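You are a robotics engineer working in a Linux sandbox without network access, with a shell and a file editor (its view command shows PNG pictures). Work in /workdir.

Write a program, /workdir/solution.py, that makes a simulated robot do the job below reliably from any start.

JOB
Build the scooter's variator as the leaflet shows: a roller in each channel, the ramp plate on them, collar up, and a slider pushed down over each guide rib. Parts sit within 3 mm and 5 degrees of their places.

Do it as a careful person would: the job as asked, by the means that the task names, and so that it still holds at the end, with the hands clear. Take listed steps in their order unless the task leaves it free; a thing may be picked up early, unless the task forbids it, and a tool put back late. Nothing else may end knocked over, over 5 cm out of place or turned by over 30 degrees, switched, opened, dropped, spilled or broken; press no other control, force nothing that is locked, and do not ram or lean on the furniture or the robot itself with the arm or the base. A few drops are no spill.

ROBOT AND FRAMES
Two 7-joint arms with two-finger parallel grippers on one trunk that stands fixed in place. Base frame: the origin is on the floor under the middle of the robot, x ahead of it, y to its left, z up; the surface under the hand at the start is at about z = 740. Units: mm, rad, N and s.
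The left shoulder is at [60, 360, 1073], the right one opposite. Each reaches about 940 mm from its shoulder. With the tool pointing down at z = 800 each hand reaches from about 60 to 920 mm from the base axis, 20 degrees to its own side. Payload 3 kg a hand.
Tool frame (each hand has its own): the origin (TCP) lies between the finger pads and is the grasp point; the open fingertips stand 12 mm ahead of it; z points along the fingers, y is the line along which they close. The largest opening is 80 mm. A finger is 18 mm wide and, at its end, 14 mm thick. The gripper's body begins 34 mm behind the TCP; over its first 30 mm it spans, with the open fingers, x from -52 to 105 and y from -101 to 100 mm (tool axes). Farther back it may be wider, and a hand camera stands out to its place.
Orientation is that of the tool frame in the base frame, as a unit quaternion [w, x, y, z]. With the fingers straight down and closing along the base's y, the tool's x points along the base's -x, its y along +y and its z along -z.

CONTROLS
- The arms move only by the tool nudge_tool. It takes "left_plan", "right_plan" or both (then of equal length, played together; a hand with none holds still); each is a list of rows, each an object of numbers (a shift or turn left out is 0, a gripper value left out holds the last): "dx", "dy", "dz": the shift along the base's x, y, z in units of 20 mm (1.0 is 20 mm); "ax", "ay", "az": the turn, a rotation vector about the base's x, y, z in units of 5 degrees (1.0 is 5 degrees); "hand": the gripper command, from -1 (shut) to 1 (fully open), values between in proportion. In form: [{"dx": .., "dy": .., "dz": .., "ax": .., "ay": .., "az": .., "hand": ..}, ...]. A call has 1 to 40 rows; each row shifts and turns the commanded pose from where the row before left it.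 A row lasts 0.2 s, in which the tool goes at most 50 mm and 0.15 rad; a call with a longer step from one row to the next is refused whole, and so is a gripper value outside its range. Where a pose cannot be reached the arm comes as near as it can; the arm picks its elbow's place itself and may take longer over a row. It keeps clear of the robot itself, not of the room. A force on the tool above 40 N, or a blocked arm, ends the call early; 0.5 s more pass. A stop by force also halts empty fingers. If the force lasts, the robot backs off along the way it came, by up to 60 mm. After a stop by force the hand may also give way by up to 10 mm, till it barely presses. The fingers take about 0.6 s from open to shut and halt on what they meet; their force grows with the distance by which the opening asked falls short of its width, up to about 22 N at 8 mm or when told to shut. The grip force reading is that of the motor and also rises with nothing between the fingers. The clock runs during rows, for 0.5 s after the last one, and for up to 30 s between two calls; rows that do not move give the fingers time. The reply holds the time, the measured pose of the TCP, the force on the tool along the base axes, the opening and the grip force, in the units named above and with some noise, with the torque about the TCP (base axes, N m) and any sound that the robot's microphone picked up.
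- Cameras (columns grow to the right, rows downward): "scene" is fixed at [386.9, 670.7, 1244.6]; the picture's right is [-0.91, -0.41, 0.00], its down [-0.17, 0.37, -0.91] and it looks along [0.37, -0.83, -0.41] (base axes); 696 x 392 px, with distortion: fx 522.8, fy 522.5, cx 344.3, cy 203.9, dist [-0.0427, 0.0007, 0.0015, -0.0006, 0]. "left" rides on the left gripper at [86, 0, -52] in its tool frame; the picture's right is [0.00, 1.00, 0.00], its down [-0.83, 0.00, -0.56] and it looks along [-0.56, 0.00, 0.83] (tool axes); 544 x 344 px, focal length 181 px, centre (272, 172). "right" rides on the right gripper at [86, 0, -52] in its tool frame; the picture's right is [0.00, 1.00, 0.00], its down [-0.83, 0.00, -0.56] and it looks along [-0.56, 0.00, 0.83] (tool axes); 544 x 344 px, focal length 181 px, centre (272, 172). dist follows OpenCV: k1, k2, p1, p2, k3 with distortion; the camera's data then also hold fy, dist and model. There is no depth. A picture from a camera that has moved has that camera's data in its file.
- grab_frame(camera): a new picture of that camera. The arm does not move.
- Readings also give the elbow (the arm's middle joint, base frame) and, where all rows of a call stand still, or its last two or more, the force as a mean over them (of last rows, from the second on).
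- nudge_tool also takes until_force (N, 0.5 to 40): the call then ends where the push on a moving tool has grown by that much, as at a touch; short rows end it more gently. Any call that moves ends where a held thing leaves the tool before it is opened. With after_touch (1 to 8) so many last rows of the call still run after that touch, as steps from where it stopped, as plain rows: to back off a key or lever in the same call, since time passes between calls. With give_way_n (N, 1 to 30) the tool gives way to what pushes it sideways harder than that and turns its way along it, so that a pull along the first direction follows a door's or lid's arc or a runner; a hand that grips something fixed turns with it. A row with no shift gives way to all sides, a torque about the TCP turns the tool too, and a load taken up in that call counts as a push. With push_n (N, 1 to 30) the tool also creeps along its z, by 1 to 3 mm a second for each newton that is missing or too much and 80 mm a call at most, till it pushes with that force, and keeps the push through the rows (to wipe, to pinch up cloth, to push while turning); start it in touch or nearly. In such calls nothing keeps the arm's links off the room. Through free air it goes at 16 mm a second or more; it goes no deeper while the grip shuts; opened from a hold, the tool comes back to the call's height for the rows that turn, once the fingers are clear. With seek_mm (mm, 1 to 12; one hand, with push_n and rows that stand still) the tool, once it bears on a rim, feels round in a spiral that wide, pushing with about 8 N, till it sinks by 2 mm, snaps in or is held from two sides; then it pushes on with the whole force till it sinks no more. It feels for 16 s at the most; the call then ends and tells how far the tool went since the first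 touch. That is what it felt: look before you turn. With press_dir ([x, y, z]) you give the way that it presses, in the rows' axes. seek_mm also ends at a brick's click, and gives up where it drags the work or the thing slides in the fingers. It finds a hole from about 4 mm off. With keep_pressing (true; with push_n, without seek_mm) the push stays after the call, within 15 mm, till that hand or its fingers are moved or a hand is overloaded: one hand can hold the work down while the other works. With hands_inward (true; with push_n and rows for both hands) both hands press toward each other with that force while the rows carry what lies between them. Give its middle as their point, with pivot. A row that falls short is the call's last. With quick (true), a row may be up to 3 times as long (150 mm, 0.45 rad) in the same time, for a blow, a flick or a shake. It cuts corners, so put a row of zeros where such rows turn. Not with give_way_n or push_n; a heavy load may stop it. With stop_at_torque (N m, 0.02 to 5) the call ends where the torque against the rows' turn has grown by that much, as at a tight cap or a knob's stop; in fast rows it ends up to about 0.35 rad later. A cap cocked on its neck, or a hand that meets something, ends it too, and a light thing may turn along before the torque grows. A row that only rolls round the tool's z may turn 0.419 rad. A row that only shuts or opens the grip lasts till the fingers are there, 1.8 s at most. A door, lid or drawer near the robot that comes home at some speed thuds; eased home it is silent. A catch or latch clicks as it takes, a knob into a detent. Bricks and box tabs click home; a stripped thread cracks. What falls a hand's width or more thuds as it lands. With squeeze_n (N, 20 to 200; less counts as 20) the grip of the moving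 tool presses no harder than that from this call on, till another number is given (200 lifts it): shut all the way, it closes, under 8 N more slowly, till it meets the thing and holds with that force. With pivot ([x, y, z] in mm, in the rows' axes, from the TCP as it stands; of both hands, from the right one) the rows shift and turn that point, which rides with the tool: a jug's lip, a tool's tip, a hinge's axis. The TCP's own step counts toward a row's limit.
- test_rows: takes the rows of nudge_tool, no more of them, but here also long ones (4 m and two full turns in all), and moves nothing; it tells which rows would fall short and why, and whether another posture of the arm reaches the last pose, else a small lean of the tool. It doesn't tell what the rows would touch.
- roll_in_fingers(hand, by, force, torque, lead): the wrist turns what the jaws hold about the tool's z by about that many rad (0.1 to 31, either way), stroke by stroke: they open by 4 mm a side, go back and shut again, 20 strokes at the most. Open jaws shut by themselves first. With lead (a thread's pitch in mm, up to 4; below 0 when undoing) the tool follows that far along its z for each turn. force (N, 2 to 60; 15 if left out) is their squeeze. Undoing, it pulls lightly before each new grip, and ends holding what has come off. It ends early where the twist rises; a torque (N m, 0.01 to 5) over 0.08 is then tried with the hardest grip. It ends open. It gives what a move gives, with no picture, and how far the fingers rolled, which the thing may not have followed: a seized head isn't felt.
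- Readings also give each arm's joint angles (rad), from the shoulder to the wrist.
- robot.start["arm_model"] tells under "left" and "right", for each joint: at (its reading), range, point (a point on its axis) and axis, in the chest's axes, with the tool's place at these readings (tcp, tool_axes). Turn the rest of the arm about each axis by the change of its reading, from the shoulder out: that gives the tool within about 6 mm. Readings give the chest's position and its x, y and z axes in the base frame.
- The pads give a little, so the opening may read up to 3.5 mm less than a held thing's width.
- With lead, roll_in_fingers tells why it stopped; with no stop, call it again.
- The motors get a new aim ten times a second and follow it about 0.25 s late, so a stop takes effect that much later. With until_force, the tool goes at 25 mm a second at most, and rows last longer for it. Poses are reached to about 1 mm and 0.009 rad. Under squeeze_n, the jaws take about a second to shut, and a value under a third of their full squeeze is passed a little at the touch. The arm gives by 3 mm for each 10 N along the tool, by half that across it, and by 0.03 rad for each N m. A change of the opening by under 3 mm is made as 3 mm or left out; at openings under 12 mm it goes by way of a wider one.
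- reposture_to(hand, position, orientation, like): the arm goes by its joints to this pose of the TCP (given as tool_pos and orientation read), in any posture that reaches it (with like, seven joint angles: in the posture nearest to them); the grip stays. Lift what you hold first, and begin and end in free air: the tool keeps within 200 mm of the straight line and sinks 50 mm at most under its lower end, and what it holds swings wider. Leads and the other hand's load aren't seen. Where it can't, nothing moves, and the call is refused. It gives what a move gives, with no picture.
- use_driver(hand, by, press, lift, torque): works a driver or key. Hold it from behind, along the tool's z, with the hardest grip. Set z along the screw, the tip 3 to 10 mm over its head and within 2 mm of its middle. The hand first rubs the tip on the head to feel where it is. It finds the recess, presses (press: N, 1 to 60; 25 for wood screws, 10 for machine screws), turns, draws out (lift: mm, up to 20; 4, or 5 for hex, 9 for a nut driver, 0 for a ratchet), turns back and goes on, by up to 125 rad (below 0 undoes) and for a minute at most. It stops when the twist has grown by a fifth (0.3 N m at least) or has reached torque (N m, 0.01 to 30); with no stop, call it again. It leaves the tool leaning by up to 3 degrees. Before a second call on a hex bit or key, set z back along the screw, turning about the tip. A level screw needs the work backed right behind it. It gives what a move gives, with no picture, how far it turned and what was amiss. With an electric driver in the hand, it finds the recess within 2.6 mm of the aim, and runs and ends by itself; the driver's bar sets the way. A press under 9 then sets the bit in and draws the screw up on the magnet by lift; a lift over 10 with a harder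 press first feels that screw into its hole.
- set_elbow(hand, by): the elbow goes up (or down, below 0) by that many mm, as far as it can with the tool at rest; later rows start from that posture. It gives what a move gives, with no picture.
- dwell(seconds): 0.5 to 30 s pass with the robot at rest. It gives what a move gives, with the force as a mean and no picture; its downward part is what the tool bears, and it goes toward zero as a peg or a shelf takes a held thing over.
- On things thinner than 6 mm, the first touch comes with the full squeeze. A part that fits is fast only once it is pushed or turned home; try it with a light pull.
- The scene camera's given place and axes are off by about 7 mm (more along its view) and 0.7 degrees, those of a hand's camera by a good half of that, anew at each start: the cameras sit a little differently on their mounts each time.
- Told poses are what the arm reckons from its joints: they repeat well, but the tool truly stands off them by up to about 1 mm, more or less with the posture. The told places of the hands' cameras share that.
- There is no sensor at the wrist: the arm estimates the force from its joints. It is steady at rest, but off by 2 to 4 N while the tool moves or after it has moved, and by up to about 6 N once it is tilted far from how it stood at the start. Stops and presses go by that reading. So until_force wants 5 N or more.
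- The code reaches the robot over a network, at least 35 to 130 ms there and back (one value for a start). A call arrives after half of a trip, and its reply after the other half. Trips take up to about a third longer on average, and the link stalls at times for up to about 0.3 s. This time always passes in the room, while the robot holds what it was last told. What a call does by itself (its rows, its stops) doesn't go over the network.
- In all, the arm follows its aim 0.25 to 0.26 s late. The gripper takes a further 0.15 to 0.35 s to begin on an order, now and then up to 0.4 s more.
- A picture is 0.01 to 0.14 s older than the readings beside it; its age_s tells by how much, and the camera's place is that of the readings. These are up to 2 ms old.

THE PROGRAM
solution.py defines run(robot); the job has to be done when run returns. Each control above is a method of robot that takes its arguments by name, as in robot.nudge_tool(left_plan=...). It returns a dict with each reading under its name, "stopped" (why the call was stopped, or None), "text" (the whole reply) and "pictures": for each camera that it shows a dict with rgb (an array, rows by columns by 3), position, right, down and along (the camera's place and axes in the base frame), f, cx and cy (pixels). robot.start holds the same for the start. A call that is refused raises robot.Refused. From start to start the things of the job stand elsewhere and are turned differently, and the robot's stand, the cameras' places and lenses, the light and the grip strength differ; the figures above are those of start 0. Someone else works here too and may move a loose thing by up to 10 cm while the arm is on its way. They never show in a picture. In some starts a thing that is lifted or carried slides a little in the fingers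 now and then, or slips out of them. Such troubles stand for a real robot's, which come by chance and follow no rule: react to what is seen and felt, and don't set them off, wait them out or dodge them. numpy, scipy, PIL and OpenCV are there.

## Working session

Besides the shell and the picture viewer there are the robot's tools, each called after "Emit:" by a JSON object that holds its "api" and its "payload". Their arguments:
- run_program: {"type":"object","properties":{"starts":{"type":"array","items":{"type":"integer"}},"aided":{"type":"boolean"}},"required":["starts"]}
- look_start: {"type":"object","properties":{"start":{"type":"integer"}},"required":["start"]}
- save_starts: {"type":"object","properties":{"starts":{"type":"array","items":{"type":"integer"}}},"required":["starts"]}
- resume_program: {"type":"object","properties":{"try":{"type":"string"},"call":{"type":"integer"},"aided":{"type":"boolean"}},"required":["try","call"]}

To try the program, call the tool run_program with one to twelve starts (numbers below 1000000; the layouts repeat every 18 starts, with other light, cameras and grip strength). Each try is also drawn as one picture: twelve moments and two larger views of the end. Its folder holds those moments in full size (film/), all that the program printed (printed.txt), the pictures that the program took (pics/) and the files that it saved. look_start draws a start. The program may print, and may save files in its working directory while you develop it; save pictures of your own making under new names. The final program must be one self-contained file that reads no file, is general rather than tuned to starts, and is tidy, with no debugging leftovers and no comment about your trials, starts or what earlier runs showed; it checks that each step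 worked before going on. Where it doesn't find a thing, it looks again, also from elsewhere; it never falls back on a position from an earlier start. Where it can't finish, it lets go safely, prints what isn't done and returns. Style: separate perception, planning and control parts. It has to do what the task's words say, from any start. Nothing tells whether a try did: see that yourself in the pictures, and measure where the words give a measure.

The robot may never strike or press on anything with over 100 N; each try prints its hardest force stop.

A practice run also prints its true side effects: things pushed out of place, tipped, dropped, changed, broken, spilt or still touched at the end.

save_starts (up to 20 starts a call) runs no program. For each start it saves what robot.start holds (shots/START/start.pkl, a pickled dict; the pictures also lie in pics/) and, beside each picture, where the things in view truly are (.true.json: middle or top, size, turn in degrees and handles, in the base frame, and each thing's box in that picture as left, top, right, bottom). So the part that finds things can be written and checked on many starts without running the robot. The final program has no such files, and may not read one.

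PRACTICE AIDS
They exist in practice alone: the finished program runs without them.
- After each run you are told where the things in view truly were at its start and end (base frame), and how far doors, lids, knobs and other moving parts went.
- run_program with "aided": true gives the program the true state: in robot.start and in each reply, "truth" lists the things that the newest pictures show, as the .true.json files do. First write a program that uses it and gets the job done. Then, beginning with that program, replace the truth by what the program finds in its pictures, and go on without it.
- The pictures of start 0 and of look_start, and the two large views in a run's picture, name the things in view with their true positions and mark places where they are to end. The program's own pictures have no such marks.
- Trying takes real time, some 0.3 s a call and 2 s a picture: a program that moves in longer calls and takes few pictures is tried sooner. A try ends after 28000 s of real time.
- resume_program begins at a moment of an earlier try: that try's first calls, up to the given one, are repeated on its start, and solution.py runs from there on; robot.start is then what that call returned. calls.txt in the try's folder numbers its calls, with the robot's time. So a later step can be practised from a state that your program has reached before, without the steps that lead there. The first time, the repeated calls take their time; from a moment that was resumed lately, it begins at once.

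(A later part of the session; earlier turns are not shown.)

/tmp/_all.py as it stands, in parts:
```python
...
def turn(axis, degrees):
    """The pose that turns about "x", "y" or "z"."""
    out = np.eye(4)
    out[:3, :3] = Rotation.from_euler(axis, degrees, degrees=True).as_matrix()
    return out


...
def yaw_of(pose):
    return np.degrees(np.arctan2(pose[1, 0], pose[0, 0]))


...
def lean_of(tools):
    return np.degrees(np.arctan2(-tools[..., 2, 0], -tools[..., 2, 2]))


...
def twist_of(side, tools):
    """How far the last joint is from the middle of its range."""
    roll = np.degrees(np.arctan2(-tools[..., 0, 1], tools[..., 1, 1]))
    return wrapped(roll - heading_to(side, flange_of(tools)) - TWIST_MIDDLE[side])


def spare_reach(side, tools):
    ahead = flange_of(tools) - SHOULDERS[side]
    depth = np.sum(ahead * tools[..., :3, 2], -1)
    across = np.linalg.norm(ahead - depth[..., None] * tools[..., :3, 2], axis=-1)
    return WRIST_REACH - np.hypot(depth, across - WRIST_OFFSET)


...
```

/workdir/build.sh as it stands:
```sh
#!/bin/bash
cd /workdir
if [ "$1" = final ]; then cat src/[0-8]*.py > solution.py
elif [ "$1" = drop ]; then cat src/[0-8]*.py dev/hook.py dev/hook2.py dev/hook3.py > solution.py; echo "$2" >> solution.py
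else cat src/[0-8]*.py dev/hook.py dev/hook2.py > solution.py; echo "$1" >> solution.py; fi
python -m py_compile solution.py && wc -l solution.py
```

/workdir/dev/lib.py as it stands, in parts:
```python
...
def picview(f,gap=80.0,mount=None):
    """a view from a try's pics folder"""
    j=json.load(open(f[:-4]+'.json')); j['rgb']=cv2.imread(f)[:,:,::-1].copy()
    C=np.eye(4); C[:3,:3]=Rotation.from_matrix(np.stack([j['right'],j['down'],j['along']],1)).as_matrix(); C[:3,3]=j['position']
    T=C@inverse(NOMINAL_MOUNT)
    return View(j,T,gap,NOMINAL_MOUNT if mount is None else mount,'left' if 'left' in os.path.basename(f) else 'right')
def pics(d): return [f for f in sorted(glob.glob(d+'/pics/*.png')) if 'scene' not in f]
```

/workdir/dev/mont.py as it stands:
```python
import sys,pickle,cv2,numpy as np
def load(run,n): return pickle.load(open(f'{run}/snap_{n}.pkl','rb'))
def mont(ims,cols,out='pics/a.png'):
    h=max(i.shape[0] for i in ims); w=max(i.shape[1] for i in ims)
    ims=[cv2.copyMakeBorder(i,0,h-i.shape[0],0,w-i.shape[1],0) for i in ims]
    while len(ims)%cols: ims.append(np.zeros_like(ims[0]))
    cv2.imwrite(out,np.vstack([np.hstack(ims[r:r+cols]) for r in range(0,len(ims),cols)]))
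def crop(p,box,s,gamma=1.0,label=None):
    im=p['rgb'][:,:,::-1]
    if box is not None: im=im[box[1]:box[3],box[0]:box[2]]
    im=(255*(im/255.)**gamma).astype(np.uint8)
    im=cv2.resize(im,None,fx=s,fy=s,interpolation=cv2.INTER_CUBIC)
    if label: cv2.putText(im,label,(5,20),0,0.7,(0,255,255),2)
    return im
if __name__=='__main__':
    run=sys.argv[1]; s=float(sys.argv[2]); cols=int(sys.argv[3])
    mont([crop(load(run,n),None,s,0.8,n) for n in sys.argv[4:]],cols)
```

```bash
cd /workdir && cat src/55_routes.py
```

```text
# --------------------------------------------------------------------------------------
# Planning: grasps, and the routes that take a part to its seat
# --------------------------------------------------------------------------------------

def pad_cover(tool, face):
    """The area of a face, given as points of 1 mm2 each, that lies under the pad."""
    x, _, z = apply(inverse(tool), face).T
    return np.sum((np.abs(x) < 8.5) & (z < FINGERTIP - 0.3) & (z > -6) & (np.abs(x) + z < 17.7))


def face_points(half_width, half_height, round_off=False):
    x, z = np.meshgrid(np.arange(0.5 - half_width, half_width), np.arange(0.5 - half_height, half_height))
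    points = np.stack([x, 0 * x, z], -1).reshape(-1, 3)
    return points[np.hypot(x, z).ravel() < half_width] if round_off else points


def grasps_across(width, frame, face, angles, depths, offsets=(0,)):
    """Grasps that close along the y of frame, turned about it; face is what the pads press on, in that frame."""
    for angle, depth, offset in itertools.product(angles, depths, offsets):
        tool = turn("y", angle) @ tool_pose((offset, 0, FINGERTIP - depth), 0)
        cover = pad_cover(tool, face)
        if cover >= min(38, 0.7 * len(face)):
            for end in (0, 180):
                yield frame @ tool @ turn("z", end), width, 150 / cover + abs(offset) / 10


class Grasps:
    """The ways to hold a part: the tool's poses in its frame, the widths, and how poor each hold is."""

    def __init__(self, likenesses, seating, *others):
        self.likenesses = np.array(likenesses)      # the turns that leave the part looking the same
        seating = list(seating)
        self.tools, self.widths, self.costs = map(np.array, zip(*itertools.chain(seating, *others)))
        self.seating = np.arange(len(self.tools)) < len(seating)


AROUND = np.arange(0, 360, 7.5)
GRASPS = {
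    "roller": Grasps([turn("z", end) @ turn("y", angle) for end in (0, 180) for angle in range(0, 360, 5)],
                     grasps_across(ROLLER_LENGTH, np.eye(4), face_points(8.5, 8.5, round_off=True), [0],
                                   (-4, -3, -2, -1, 0, 1), (0, -3.5, 3.5, -5, 5, -6.5, 6.5)),
                     grasps_across(2 * ROLLER_RADIUS, turn("z", 90), face_points(7, 3), AROUND, (1, 3, 6))),
    "plate": Grasps([turn("z", angle) for angle in (0, 120, 240)],
                    (grasp for heading in range(0, 180, 15) for grasp in grasps_across(
                        2 * COLLAR_RADIUS, shift(z=9.5) @ turn("z", heading), face_points(5, 5),
                        np.arange(-24, 25, 6), (1, 3.5)))),
    "slider": Grasps([np.eye(4)],
                     grasps_across(17, shift(z=4.25), face_points(6, 4), AROUND, (0.5, 2, 3.2, 5.5, 8), (0, -4, 4)),
                     grasps_across(12, shift(z=4.25) @ turn("z", 90), face_points(8.5, 4), AROUND, (0.5, 3, 5.5, 8)),
                     grasps_across(17, shift(1.7) @ turn("x", 90), face_points(4, 4), AROUND, (3, 5), (0, -4.5, 4.5)))}

# Where the fingers may leave a part, in the frame of its seat, and at what cost: a roller falls the last bit.
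RELEASES = {"roller": [(shift(1.2, 0, 6), 0), (shift(1.2, 0, 7), 0.6), (shift(1.2, 0, 8.2), 2)],
            "plate": [(np.eye(4), 0)], "slider": [(shift(z=0.5), 0)]}
ROOM_TO_REST = {"roller": 32, "plate": 52, "slider": 32}
LEG_COST, EASY_LEG, LEAST_ROOM = 3.0, 14.0, 0.8
MOST_LEAN, SEATING_LEAN = 53.0, 28.0
# A tight hold is set by roll, lean, tilt, an offset along the pads, the bite, and how far the hand stands aside.
HOLD_LIMITS = np.array([(-90, -50, -27, -7, -2, -31), (450, 50, 27, 7, 12, 31)])


def crowding(tools, width, terrain):
    """How tight it is for the hand at these poses; infinite where it does not fit."""
    room = terrain.room_for_hand(tools, width, width + FINGER_PLAY)
    costs = np.where(room > LEAST_ROOM, np.maximum(0, 2 - room) / 2, np.inf)
    free = np.isfinite(costs)
    costs[free] += terrain.room_for_hand(tools[free], width, width + FINGER_PLAY, 3) < LEAST_ROOM
    return costs


class Access:
    """What each grasp of a part at one pose costs each arm."""

    def __init__(self, kind, pose, terrain, seat=None, extra=0.0):
        grasps = GRASPS[kind]
        self.pose, self.seat = pose, seat
        tools = (pose @ grasps.likenesses)[:, None] @ grasps.tools
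        lean = np.abs(lean_of(tools))
        upright = lean < MOST_LEAN if seat is None else grasps.seating & (lean < SEATING_LEAN)
        level = upright & (np.abs(tools[..., 2, 1]) < 0.1)
        costs = np.full((len(SIDES),) + level.shape, np.inf)
        costs[:, level] = [posture_cost(side, tools[level]) for side in SIDES]
        for width in np.unique(grasps.widths):
            chosen = np.isfinite(costs.min(0)) & (grasps.widths == width)
            costs[:, chosen] += crowding(tools[chosen], width, terrain)
        costs += extra + lean / 30 + (lean / 25) ** 2
        self.costs, self.turns = costs.min(1), grasps.likenesses[costs.argmin(1)]


@dataclass
class Leg:
    """One carry: which arm takes the part how, and where it puts it."""
    part: Part
    side: str
    width: float
    turn: np.ndarray        # the likeness of the part, where it lies, that the grasp refers to
    grasp: np.ndarray       # the tool in the frame of that likeness
    target: np.ndarray      # the pose of that likeness when it is let go
    seat: int               # the number of the seat, or None for a stop on the way
    cost: float
    aside: float = 0.0      # how far the open hand stands off the part, along the closing line
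    way_out: tuple = (0.0, 0.0, 0.0)    # the level move from the picking pose to where the hand can rise

    @property
    def opening(self):
        return min(WIDEST, self.width + FINGER_PLAY + 2 * abs(self.aside))

    @property
    def picking_pose(self):
        return self.part.pose @ self.turn @ self.grasp @ shift(y=self.aside)


def cheapest_leg(part, source, targets, onward=0.0):
    """The best carry to one of the targets, after each of which the onward cost is still to pay."""
    grasps = GRASPS[part.kind]
    totals = np.array([target.costs for target in targets]) + np.reshape(onward, (-1, 1, 1))
    totals = totals + source.costs + grasps.costs
    number, side, grasp = np.unravel_index(totals.argmin(), totals.shape)
    target = targets[number]
    return Leg(part, SIDES[side], grasps.widths[grasp], source.turns[side, grasp], grasps.tools[grasp],
               target.pose @ target.turns[side, grasp], target.seat, totals.min() + LEG_COST)


def free_spots(scene, terrain, room, inset=22):
    """Places this far in from the board's near edge that have this much room around them."""
    spots = apply(scene.board, box_corners(np.linspace(-240, 240, 13), [inset - BOARD_SIZE[1] / 2], [0]))
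    return sorted(spots[terrain.height(spots, room) < scene.board[2, 3] + 1], key=lambda spot: abs(spot[1]))


def stopping_poses(part, scene, terrain):
    """Where a part can be set down to be taken anew, and at what cost: near the board's edge, or on a cradle."""
    spots = free_spots(scene, terrain, ROOM_TO_REST[part.kind])[:4]
    if part.kind == "roller":
        return [(pose, 0) for pose in scene.free_cradles()] + [
            (shift(*spot) @ turn("z", yaw) @ ROLLER_RESTS[0], 3) for spot in spots for yaw in range(0, 180, 30)]
    rests = SLIDER_RESTS[:5] if part.kind == "slider" else [np.eye(4)]
    return [(shift(*spot) @ turn("z", yaw) @ rest, 0) for spot in spots for rest in rests for yaw in range(0, 360, 30)]


def relayed_leg(part, source, seats, scene):
    """The first carry of the best route that sets the part down on the way, up to three times."""
    terrain = scene.terrain(part)
    stops = [Access(part.kind, pose, terrain, None, extra) for pose, extra in stopping_poses(part, scene, terrain)]
    if not stops:
        return None
    table, finish = np.array([stop.costs for stop in stops]), np.min([seat.costs for seat in seats], 0)
    for _ in range(3):
        onward = (table + finish + GRASPS[part.kind].costs).min((1, 2)) + LEG_COST
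        finish = np.minimum(finish, (table + onward[:, None, None]).min(0))
    return cheapest_leg(part, source, stops, onward)


def nips(part, settings):
    """For each setting the tool's pose, centred on the part, the part's width, and how poor that hold is.

    The bite is how far the fingertips pass the points at which the part has about its full width.
    """
    bulk = apply(part.pose, np.vstack(SHAPES[part.kind].corners[:1 if part.kind == "plate" else None]))
    axes = Rotation.from_euler("ZYX", settings[:, :3], degrees=True).as_matrix() * [-1, 1, -1]
    offsets, bites, asides = settings[:, 3:].T
    onsets = (4.5 * np.minimum(s * axes[..., 1], [1, 1, 0]) + axes[..., 2] for s in (-1, 1))
    a, b = (np.einsum("ni,nij->jn", bulk[(onset @ bulk.T).argmin(1)], axes) for onset in onsets)
    across = axes[..., 1] @ bulk.T
    origins = np.c_[(a[0] + b[0]) / 2 + offsets, (across.min(1) + across.max(1)) / 2,
                    np.maximum(a[2], b[2]) - FINGERTIP + bites]
    tools = np.tile(np.eye(4), (len(settings), 1, 1))
    tools[:, :3, :3], tools[:, :3, 3] = axes, np.einsum("nij,nj->ni", axes, origins)
    widths, middles = np.ptp(across, axis=1), inverse(tools)[:, :3] @ np.append(part.middle, 1)
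    escape = np.maximum(0, np.maximum(middles[:, 2] - 10, np.abs(middles[:, 0]) - 5))
    return tools, widths, (8 * np.exp(-bites / 4) + 3 * np.maximum(0, np.abs(a[0] - b[0]) / 2 + np.abs(offsets) - 6)
                           + (0.08 + 0.04 * escape) * np.abs(asides) + (widths + np.abs(middles[:, 0])) / 6
                           + 5 * np.abs(axes[:, 2, 1]) + np.abs(lean_of(tools)) / 40)


def shifted_along_y(tools, lengths):
    shifted = tools.copy()
    shifted[:, :3, 3] += lengths[:, None] * tools[:, :3, 1]
    return shifted


def finger_room(tools, widths, openings, whole, rest, coarseness):
    """How far the fingers could go down from each pose: open, in the whole terrain, and as they shut, in the rest."""
    tip, upper = (points[:len(points) // 2:coarseness] for points in finger_points(0, 0))
    rooms = []
    for hands in (tools, tools @ turn("z", 180)):
        rooms.append(whole.room_under(shifted_along_y(hands, openings / 2), np.vstack([tip, upper]), 0) + 1.2)
        rooms += [rest.room_under(shifted_along_y(hands, gaps / 2), tip[::2], 1) + 2
                  for gaps in (widths, (widths + openings) / 2)]
    return np.min(rooms, 0)


def spare_reaches(tools):
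    """For each arm and pose, the reach that is left; twisting the last joint too far counts against it."""
    return np.array([np.minimum(spare_reach(side, tools), (TWIST_RANGE - np.abs(twist_of(side, tools))) / 4)
                     for side in SIDES])


def way_from_eaves(points, pulley):
    """The level move, away from the pulley, after which none of these points is under its eaves."""
    offsets = points - pulley[:3, 3]
    depth = PULLEY_RADIUS + 2 - np.hypot(*offsets[offsets[:, 2] < EAVES_HEIGHT, :2].T).min(initial=np.inf)
    return max(depth, 0) * unit(offsets.mean(0) * [1, 1, 0])


def way_out(leg, scene, hollow, solid):
    """The shortest level move, across the closing line, that frees hand and part from under the pulley's eaves."""
    if scene.in_pulley(leg.part):
        return np.zeros(3)
    tool, lift = leg.picking_pose, shift(z=3)
    way = unit(np.cross(tool[:3, 1], UP))
    way *= np.copysign(1, way @ (tool - scene.pulley)[:3, 3])
    poses = np.array([shift(*(length * way)) @ tool for length in range(0, 61, 6)])
    hand = np.vstack([HAND_BODY, *finger_points(round(leg.opening), round(leg.opening))])
    load = load_points(leg.part.kind, inverse(leg.grasp))
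    passable = (hollow.room_under(poses, hand, 0) > -0.5) & (hollow.room_under(lift @ poses, load, 0) > 0)
    passable[0] = True
    free = solid.room_under(lift @ poses, np.vstack([hand, load]), 0) > 0
    ends = np.nonzero(free & np.logical_and.accumulate(passable))[0]
    return None if not len(ends) else way * (6 * ends[0] + 4 * (ends[0] > 0))


def evolve(tribes, rate, generations):
    """Differential evolution within each tribe of settings; gives the tribes and their members, the best first."""
    def rated(settings):
        return rate(settings.reshape(-1, settings.shape[-1])).reshape(settings.shape[:2])

    costs, size, rows = rated(tribes), tribes.shape[1], np.arange(len(tribes))[:, None]
    for _ in range(generations):
        leaders = tribes[rows, np.argsort(costs)[:, np.random.randint(size // 4, size=size)]]
        steps = leaders - tribes + tribes[:, np.random.permutation(size)] - tribes[:, np.random.permutation(size)]
        trials = np.clip(tribes + np.random.uniform(0.4, 0.9, (size, 1)) * steps, *HOLD_LIMITS)
        trial_costs = rated(trials)
        tribes, costs = np.where((trial_costs < costs)[..., None], trials, tribes), np.minimum(costs, trial_costs)
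    return tribes[rows, np.argsort(costs)][np.argsort(costs.min(1))]


def tight_holds(part, scene):
    """The best holds, with scant margins, on a part that none of the usual grasps reaches.

    Where only one finger gets near, the hand stands aside and sweeps the part in as it shuts.
    """
    whole, rest = (HollowTerrain(scene.things(without), scene.ground, scene.pulley) for without in (None, part))
    solid = scene.terrain(part)

    def weigh(settings, coarseness):
        centred, widths, costs = nips(part, settings)
        asides = np.copysign(np.minimum(np.abs(settings[:, 5]), (WIDEST - FINGER_PLAY - widths) / 2), settings[:, 5])
        tools, openings = shifted_along_y(centred, asides), widths + FINGER_PLAY + 2 * np.abs(asides)
        spares = spare_reaches(tools)
        margins = np.min([spares.max(0), solid.room_under(tools, HAND_BODY[::coarseness], 1),
                          finger_room(tools, widths, openings, whole, rest, coarseness)], 0)
        costs += np.maximum(0, 4 - margins) / 2 + 4 * np.maximum(0, 1.5 - margins)
        costs += np.abs(asides) * scene.in_pulley(part)
        return costs, margins, spares.argmax(0), widths, centred, asides

    tribes = np.random.uniform(*HOLD_LIMITS, (96, 32, 6))
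    tribes[..., 0] = np.linspace(0, 360, len(tribes))[:, None] + np.random.uniform(-15, 15, tribes.shape[:2])
    tribes[::2, :, 5] = 0
    for count, coarseness in ((96, 5), (64, 3), (40, 2), (24, 1), (16, 1)):
        best = tribes[:count]
        best[:, 4:] += np.random.normal(0, coarseness * np.array([2, 1.2, 1, 0.7, 0.7, 1]), best[:, 4:].shape)
        best[:] = evolve(np.clip(best, *HOLD_LIMITS), lambda settings: weigh(settings, coarseness)[0], 15)
    for cost, margin, side, width, tool, aside in zip(*weigh(np.vstack(tribes[:, :8:4]), 1)):
        leg = Leg(part, SIDES[side], width, np.eye(4), inverse(part.pose) @ tool, None, None, cost, aside)
        leg.way_out = way_out(leg, scene, rest, solid) if margin > 0.8 else None
        if leg.way_out is not None and spare_reach(leg.side, shift(*leg.way_out) @ leg.picking_pose) > 0.8:
            yield leg


def first_fetching_leg(parts, scene):
    """A carry that takes one of these parts out of a tight spot and sets it down in the open."""
    for part in parts:
        terrain = scene.terrain(part)
        depth = part.pose[2, 3] - apply(part.pose, np.vstack(SHAPES[part.kind].corners))[:, 2].min()
        places = [place for inset in (75, 50, 22)
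                  for place in free_spots(scene, terrain, ROOM_TO_REST[part.kind], inset)]
        for leg in sorted(tight_holds(part, scene), key=lambda leg: leg.cost + np.random.uniform(0, 0.5)):
            for place in places:
                target = moved_to(part.pose, place + depth * UP)
                tools = (target @ leg.grasp)[None]
                room = terrain.room_for_hand(tools, leg.width, leg.width + FINGER_PLAY, 2, least=-3)[0]
                if np.isfinite(posture_cost(leg.side, tools)) and room > -3:
                    leg.target = shift(z=max(0, -room)) @ target
                    return leg
    raise Setback(f"there is no way to take hold of the {parts[0].kind}")


def seat_accesses(kind, number, scene, terrain):
    return [Access(kind, scene.pulley @ SEATS[kind][number] @ release, terrain, number, extra)
            for release, extra in RELEASES[kind]]


def cost_if_last(leg, source, scene):
    """What that carry would cost with all the other seats filled."""
    kind = leg.part.kind
    others = [(SHAPES[kind], scene.pulley @ seat) for number, seat in enumerate(SEATS[kind]) if number != leg.seat]
    return cheapest_leg(leg.part, source, seat_accesses(kind, leg.seat, scene, Terrain(others, scene.terrain()))).cost


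def plan_leg(kind, scene):
    """The next carry. Parts and seats are paired off, and the pair that can least wait goes first."""
    fallen = sorted(filter(scene.in_pulley, scene.loose), key=lambda part: -part.middle[2])
    if fallen:
        return first_fetching_leg(fallen, scene)
    parts, terrain = scene.parts(kind), scene.terrain()
    sources = [Access(kind, part.pose, scene.terrain(part)) for part in parts]
    seats = [seat_accesses(kind, number, scene, terrain) for number in scene.free_seats(kind)]
    direct = [[cheapest_leg(part, source, seat) for seat in seats] for part, source in zip(parts, sources)]
    pairs = zip(*linear_sum_assignment([[min(leg.cost, 2 * EASY_LEG) for leg in legs] for legs in direct]))
    easy = [(direct[i][j], sources[i]) for i, j in pairs if direct[i][j].cost < EASY_LEG]
    if easy:
        return max(easy, key=lambda pair: (cost_if_last(*pair, scene), pair[0].cost))[0]
    for part, source, own in zip(parts, sources, direct):
        best = min(filter(None, own + [relayed_leg(part, source, sum(seats, []), scene)]), key=lambda leg: leg.cost)
        if np.isfinite(best.cost):
            return best
    return first_fetching_leg(parts, scene)
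```

```bash
cd /workdir && cat > dev/t104.py <<'E'
import sys; sys.path.insert(0,'/workdir/dev')
from lib import *
import glob,collections,json
hist=collections.Counter(); 
for d in sorted(glob.glob('runs/05[3459]_start*')):
    calls=[l.split()[-1] for l in open(d+'/calls.txt')]
    grabs=[i for i,c in enumerate(calls) if c=='grab_frame']
    fs=[f for f in pics(d) if not os.path.basename(f).startswith('000')]
    if len(fs)!=len(grabs): print(d,len(fs),len(grabs)); continue
    vs=[picview(f) for f in fs]
    for k in range(len(fs)-1):
        a,b=vs[k].tool,vs[k+1].tool
        n=grabs[k+1]-grabs[k]-2
        if np.linalg.norm(a[:2,3]-b[:2,3])<8 and 8<b[2,3]-a[2,3]<22 and n>=4 and 815<a[2,3]<850:
            hist[n-3]+=1
            if n-3>=6: print(d[5:],os.path.basename(fs[k]),n-3,a[:3,3].round(0),'%.0f/%.0f'%(yaw_of(a@turn('y',180)),lean_of(a)),'spare %.0f'%spare_reach(os.path.basename(fs[k])[4:-4],a), 'tw %.0f'%twist_of(os.path.basename(fs[k])[4:-4],a))
print(sorted(hist.items()))
E
timeout 560 python -u dev/t104.py; grep -h "roller does not sit" runs/05[3459]_start*/printed.txt | wc -l; grep -l "roller does not sit" runs/0[45]*_start*/printed.txt
```

```text
053_start312 216_right.png 8 [768. -73. 833.] 90/-0 spare 43 tw 23
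053_start312 248_right.png 6 [749. -62. 835.] 30/-0 spare 55 tw -38
053_start316 183_left.png 7 [768.  20. 834.] -90/0 spare 21 tw -19
053_start317 143_left.png 8 [785. -41. 831.] -150/-20 spare 10 tw -71
053_start320 170_left.png 7 [788. -11. 835.] 150/-10 spare 23 tw -139
053_start320 195_left.png 6 [750. -11. 835.] 30/-0 spare 23 tw 103
053_start321 137_right.png 8 [ 787. -159.  835.] -30/-0 spare 52 tw -91
053_start323 185_left.png 8 [749. -61. 833.] -150/-10 spare 15 tw -71
054_start324 213_right.png 8 [771. -28. 835.] 90/-0 spare 23 tw 20
054_start325 159_left.png 6 [789.  11. 834.] 30/10 spare 17 tw 103
054_start328 159_left.png 6 [769.  27. 834.] -90/0 spare 24 tw -20
054_start329 223_left.png 6 [769.  72. 834.] -90/5 spare 47 tw -24
054_start330 302_right.png 8 [788. -62. 834.] -30/-0 spare 20 tw -97
054_start333 171_left.png 8 [789. -11. 835.] -30/10 spare 22 tw 42
055_start339 243_right.png 6 [ 770. -127.  834.] 90/0 spare 60 tw 26
055_start343 227_left.png 6 [769. -21. 831.] -90/5 spare 10 tw -18
055_start346 190_left.png 8 [750.  39. 834.] 30/0 spare 45 tw 100
059_start348 245_right.png 7 [751. -63. 834.] 30/-0 spare 54 tw -38
059_start350 154_right.png 6 [ 748. -163.  834.] 30/-0 spare 91 tw -31
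059_start353 111_left.png 8 [785. -41. 833.] -150/-20 spare 10 tw -72
059_start353 207_right.png 6 [749. -61. 835.] 30/0 spare 56 tw -38
059_start355 152_right.png 6 [ 747. -112.  829.] 30/0 spare 76 tw -35
059_start356 191_left.png 8 [750. -13. 835.] -150/-0 spare 22 tw -77
059_start357 187_right.png 8 [ 748. -160.  834.] 30/5 spare 107 tw -31
059_start358 119_left.png 7 [769.  29. 831.] -90/5 spare 30 tw -21
[(1, 133), (2, 42), (3, 38), (4, 25), (5, 17), (6, 10), (7, 4), (8, 11)]
1
runs/051_start310/printed.txt
runs/059_start357/printed.txt
```

```bash
cd /workdir && cat > solution.py <<'E'
def run(robot):
    s = robot.start
    print({k: s[k] for k in s if k.startswith("left")}, s.get("stopped"))
    print(s["text"][:600])
    r = robot.grab_frame(camera="left")
    r = robot.grab_frame(camera="scene")
    print(r.get("truth"))
E
echo ok
```

```text
ok
```

Emit:
{"api": "resume_program", "payload": {"try": "059_start357", "call": 218, "aided": true}}

```text
start 357: the program ran to its end; ended at 426 s after 2 calls; force stops 0; side effects: vario pulley is still touched; picture: runs/060_start357/film.png
truly, at the start (base frame, mm): roller weight middle [799.0, 55.0, 768.0], turned -90.0 degrees; roller weight middle [799.0, 0.0, 768.0], turned -90.0 degrees; roller weight middle [799.0, -55.0, 768.0], turned -90.0 degrees; roller weight middle [719.0, 55.0, 768.0], turned -90.0 degrees; roller weight middle [719.0, 0.0, 768.0], turned -90.0 degrees; roller weight middle [719.0, -55.0, 768.0], turned -90.0 degrees; ramp plate middle [804.0, -315.0, 771.0], turned -50.0 degrees; guide slider middle [686.0, -103.0, 762.0], turned -46.0 degrees; guide slider middle [662.0, -164.0, 762.0], turned 121.0 degrees; guide slider middle [632.0, -332.0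, 762.0], turned -29.0 degrees
truly, at the end (base frame, mm): roller weight middle [796.0, 55.0, 768.0], turned -90.0 degrees; roller weight middle [789.0, -162.0, 798.0], turned -28.0 degrees; roller weight middle [767.0, -176.0, 798.0], turned -88.0 degrees; roller weight middle [765.0, -124.0, 798.0], turned -88.0 degrees; roller weight middle [741.0, -164.0, 801.0], turned -142.0 degrees; roller weight middle [716.0, -55.0, 768.0], turned -90.0 degrees; ramp plate middle [802.0, -315.0, 771.0], turned -50.0 degrees; guide slider middle [683.0, -103.0, 762.0], turned -46.0 degrees; guide slider middle [660.0, -164.0, 762.0], turned 121.0 degrees; guide slider middle [630.0, -332.0, 762.0], turned -29.0 degrees; variator pulley middle [766.0, -150.0, 798.0], turned -88.0 degrees; variator board middle [741.0, -150.0, 780.0], turned -90.0 degrees; variator leaflet middle [1019.0, -127.0, 873.0], turned -92.0 degrees
.712]} None
time: 426.0
left_tool_pos: [737.3, -160.0, 818.4]
left_orientation: [0.131, 0.971, 0.026, 0.198]
left_ft_force: [0.2, -1.0, 4.5]
left_wrist_torque: [0.08, 0.25, 0.06]
left_finger_gap: 27.9
left_finger_force: 0.1
left_joint angles: [0.264, 1.319, 0.728, 0.969, -1.084, 0.665, -1.979]
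left_elbow: [356.1, 222.9, 1092.0]
right_tool_pos: [440.2, -300.0, 1060.8]
right_orientation: [0.0, 0.003, 1.0, 0.004]
right_ft_force: [0.0, 1.0, 0.3]
right_wrist_torque: [0.16, 0.06, 0.02]
right_finger_gap: 80.0
right_finger_force: 0.1
right_joint angles: [0.056, -0.492, 0.093, 2.592, 0.058, 1.042, 0.113]
right_elb
[{'name': 'roller weight', 'centre': [796.0, 55.0, 768.0], 'size': [18.0, 18.0, 14.0], 'yaw': -90.0, 'tilt': 90, 'foot_top_z': [759.0, 777.0]}, {'name': 'roller weight', 'centre': [789.0, -162.0, 798.0], 'size': [18.0, 18.0, 14.0], 'yaw': -28.0, 'tilt': 90, 'foot_top_z': [785.0, 810.0]}, {'name': 'roller weight', 'centre': [767.0, -176.0, 798.0], 'size': [18.0, 18.0, 14.0], 'yaw': -88.0, 'tilt': 90, 'foot_top_z': [785.0, 810.0]}, {'name': 'roller weight', 'centre': [765.0, -124.0, 798.0], 'size': [18.0, 18.0, 14.0], 'yaw': -88.0, 'tilt': 90, 'foot_top_z': [787.0, 808.0]}, {'name': 'roller weight', 'centre': [741.0, -164.0, 801.0], 'size': [18.0, 18.0, 14.0], 'yaw': -142.0, 'tilt': 137, 'foot_top_z': [789.0, 814.0]}, {'name': 'roller weight', 'centre': [716.0, -55.0, 768.0], 'size': [18.0, 18.0, 14.0], 'yaw': -90.0, 'tilt': 90, 'foot_top_z': [759.0, 777.0]}, {'name': 'ramp plate', 'centre': [802.0, -315.0, 771.0], 'size': [90.0, 89.0, 15.0], 'yaw': -50.0, 'tilt': 0, 'foot_top_z': [764.0, 779.0]}, {'name': 'guide slider', 'centre': [683.0, -103.0, 762.0], 'size': [12.0, 17.0, 17.0], 'yaw': -46.0, 'tilt': 0, 'foot_top_z': [754.0, 771.0]}, {'name': 'guide slider', 'centre': [660.0, -164.0, 762.0], 'size': [12.0, 17.0, 17.0], 'yaw': 121.0, 'tilt': 0, 'foot_top_z': [754.0, 771.0]}, {'name': 'guide slider', 'centre': [630.0, -332.0, 762.0], 'size': [12.0, 17.0, 17.0], 'yaw': -29.0, 'tilt': 0, 'foot_top_z': [754.0, 771.0]}, {'name': 'variator pulley', 'centre': [766.0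, -150.0, 798.0], 'size': [108.0, 108.0, 45.0], 'yaw': -88.0, 'tilt': 0, 'foot_top_z': [776.0, 821.0]}, {'name': 'variator board', 'centre': [741.0, -150.0, 780.0], 'size': [540.0, 300.0, 80.0], 'yaw': -90.0, 'tilt': 0, 'foot_top_z': [740.0, 820.0]}, {'name': 'variator leaflet', 'centre': [1019.0, -127.0, 873.0], 'size': [420.0, 193.0, 265.0], 'yaw': -92.0, 'tilt': 0, 'foot_top_z': [740.0, 1005.0]}]
```

```bash
cd /workdir && ls runs/060_start357/pics | tail -5; python - <<'E'
import cv2,glob,numpy as np
f=sorted(glob.glob('/workdir/runs/060_start357/pics/*left.png'))[-1]
a=cv2.imread(f)[140:320,170:380]; b=cv2.imread('/workdir/runs/059_start357/pics/249_left.png')[140:320,170:380]
cv2.imwrite('/workdir/dev/o.png',cv2.resize(np.hstack([b,a]),None,fx=3.6,fy=3.6,interpolation=cv2.INTER_CUBIC))
E
```

```text
253_left.json
253_left.png
254_scene.json
254_scene.png
```

View /workdir/dev/o.png

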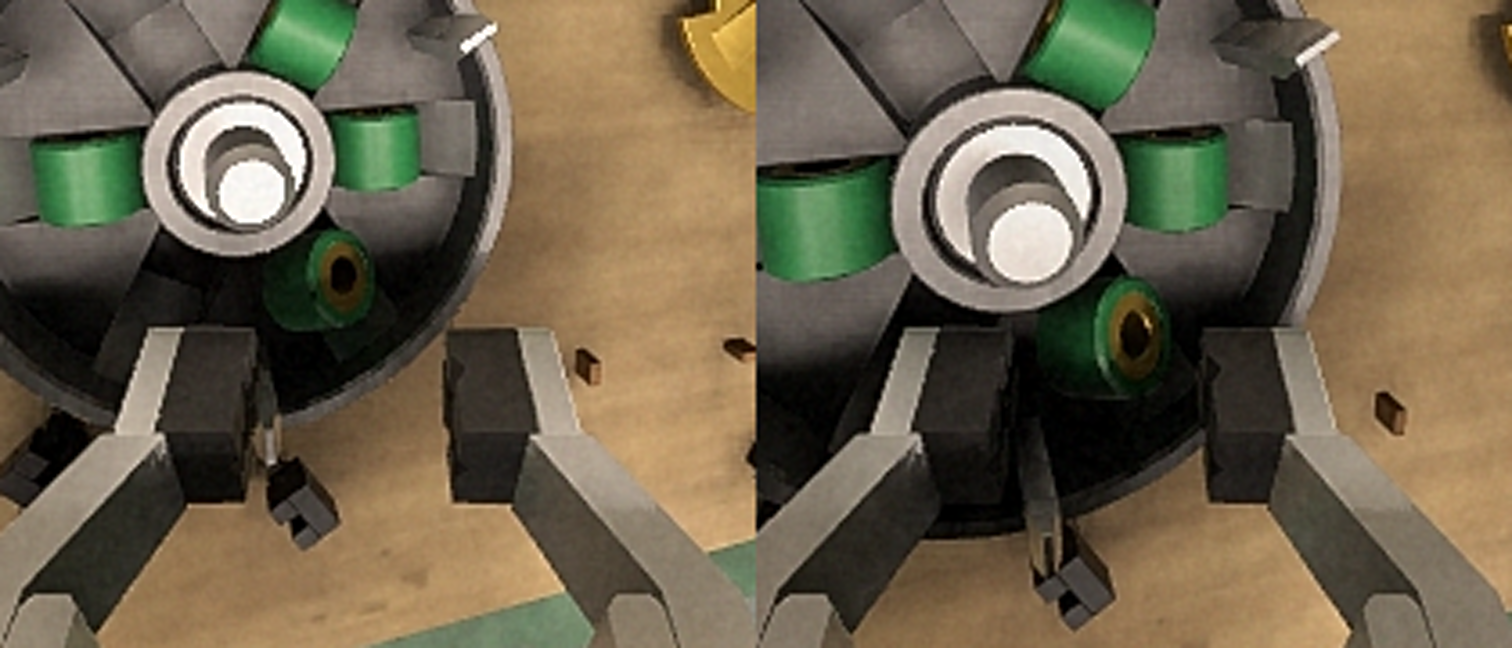

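Emit:
{"api": "resume_program", "payload": {"try": "059_start357", "call": 219, "aided": true}}

```text
start 357: the program ran to its end; ended at 428 s after 2 calls; force stops 0; side effects: vario roller is still touched; picture: runs/061_start357/film.png
truly, at the start (base frame, mm): roller weight middle [799.0, 55.0, 768.0], turned -90.0 degrees; roller weight middle [799.0, 0.0, 768.0], turned -90.0 degrees; roller weight middle [799.0, -55.0, 768.0], turned -90.0 degrees; roller weight middle [719.0, 55.0, 768.0], turned -90.0 degrees; roller weight middle [719.0, 0.0, 768.0], turned -90.0 degrees; roller weight middle [719.0, -55.0, 768.0], turned -90.0 degrees; ramp plate middle [804.0, -315.0, 771.0], turned -50.0 degrees; guide slider middle [686.0, -103.0, 762.0], turned -46.0 degrees; guide slider middle [662.0, -164.0, 762.0], turned 121.0 degrees; guide slider middle [632.0, -332.0, 762.0], turned -29.0 degrees
truly, at the end (base frame, mm): roller weight middle [796.0, 55.0, 768.0], turned -90.0 degrees; roller weight middle [792.0, -156.0, 798.0], turned -14.0 degrees; roller weight middle [774.0, -175.0, 798.0], turned -72.0 degrees; roller weight middle [758.0, -125.0, 798.0], turned -72.0 degrees; roller weight middle [747.0, -169.0, 801.0], turned -124.0 degrees; roller weight middle [716.0, -55.0, 768.0], turned -90.0 degrees; ramp plate middle [802.0, -315.0, 771.0], turned -50.0 degrees; guide slider middle [683.0, -103.0, 762.0], turned -46.0 degrees; guide slider middle [660.0, -164.0, 762.0], turned 121.0 degrees; guide slider middle [630.0, -332.0, 762.0], turned -29.0 degrees; variator pulley middle [766.0, -150.0, 799.0], turned -73.0 degrees; variator board middle [741.0, -150.0, 780.0], turned -90.0 degrees; variator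 leaflet middle [1019.0, -127.0, 873.0], turned -92.0 degrees
.712]} None
time: 427.6
left_tool_pos: [737.3, -160.8, 820.6]
left_orientation: [0.133, 0.97, 0.027, 0.2]
left_ft_force: [-0.7, -0.9, 6.9]
left_mean force: [-0.65, -1.02, 6.42]
left_wrist_torque: [0.11, 0.21, 0.08]
left_finger_gap: 0.0
left_finger_force: 33.9
left_joint angles: [0.264, 1.316, 0.728, 0.974, -1.086, 0.658, -1.976]
left_elbow: [356.0, 223.9, 1093.0]
right_tool_pos: [440.2, -299.9, 1060.6]
right_orientation: [0.0, 0.003, 1.0, 0.004]
right_ft_force: [0.1, 1.5, 1.8]
right_mean force: [-0.04, 1.33, 0.95]
right_wrist_torque: [0.03, 0.03, 0.0]
right_finger_gap: 80.0
right_finger_force: 0.0
right_j
[{'name': 'roller weight', 'centre': [796.0, 55.0, 768.0], 'size': [18.0, 18.0, 14.0], 'yaw': -90.0, 'tilt': 90, 'foot_top_z': [759.0, 777.0]}, {'name': 'roller weight', 'centre': [792.0, -156.0, 798.0], 'size': [18.0, 18.0, 14.0], 'yaw': -14.0, 'tilt': 91, 'foot_top_z': [786.0, 811.0]}, {'name': 'roller weight', 'centre': [774.0, -175.0, 798.0], 'size': [18.0, 18.0, 14.0], 'yaw': -72.0, 'tilt': 91, 'foot_top_z': [785.0, 810.0]}, {'name': 'roller weight', 'centre': [758.0, -125.0, 798.0], 'size': [18.0, 18.0, 14.0], 'yaw': -72.0, 'tilt': 91, 'foot_top_z': [787.0, 809.0]}, {'name': 'roller weight', 'centre': [747.0, -169.0, 801.0], 'size': [18.0, 18.0, 14.0], 'yaw': -124.0, 'tilt': 140, 'foot_top_z': [789.0, 814.0]}, {'name': 'roller weight', 'centre': [716.0, -55.0, 768.0], 'size': [18.0, 18.0, 14.0], 'yaw': -90.0, 'tilt': 90, 'foot_top_z': [759.0, 777.0]}, {'name': 'ramp plate', 'centre': [802.0, -315.0, 771.0], 'size': [90.0, 89.0, 15.0], 'yaw': -50.0, 'tilt': 0, 'foot_top_z': [764.0, 779.0]}, {'name': 'guide slider', 'centre': [683.0, -103.0, 762.0], 'size': [12.0, 17.0, 17.0], 'yaw': -46.0, 'tilt': 0, 'foot_top_z':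 [754.0, 771.0]}, {'name': 'guide slider', 'centre': [660.0, -164.0, 762.0], 'size': [12.0, 17.0, 17.0], 'yaw': 121.0, 'tilt': 0, 'foot_top_z': [754.0, 771.0]}, {'name': 'guide slider', 'centre': [630.0, -332.0, 762.0], 'size': [12.0, 17.0, 17.0], 'yaw': -29.0, 'tilt': 0, 'foot_top_z': [754.0, 771.0]}, {'name': 'variator pulley', 'centre': [766.0, -150.0, 799.0], 'size': [108.0, 108.0, 45.0], 'yaw': -73.0, 'tilt': 1, 'foot_top_z': [775.0, 822.0]}, {'name': 'variator board', 'centre': [741.0, -150.0, 780.0], 'size': [540.0, 300.0, 80.0], 'yaw': -90.0, 'tilt': 0, 'foot_top_z': [740.0, 820.0]}, {'name': 'variator leaflet', 'centre': [1019.0, -127.0, 873.0], 'size': [420.0, 193.0, 265.0], 'yaw': -92.0, 'tilt': 0, 'foot_top_z': [740.0, 1005.0]}]
```

```bash
cd /workdir && ./build.sh final && cmp solution.py dev/final_059.py && echo same
```

```text
2183 solution.py
same
```

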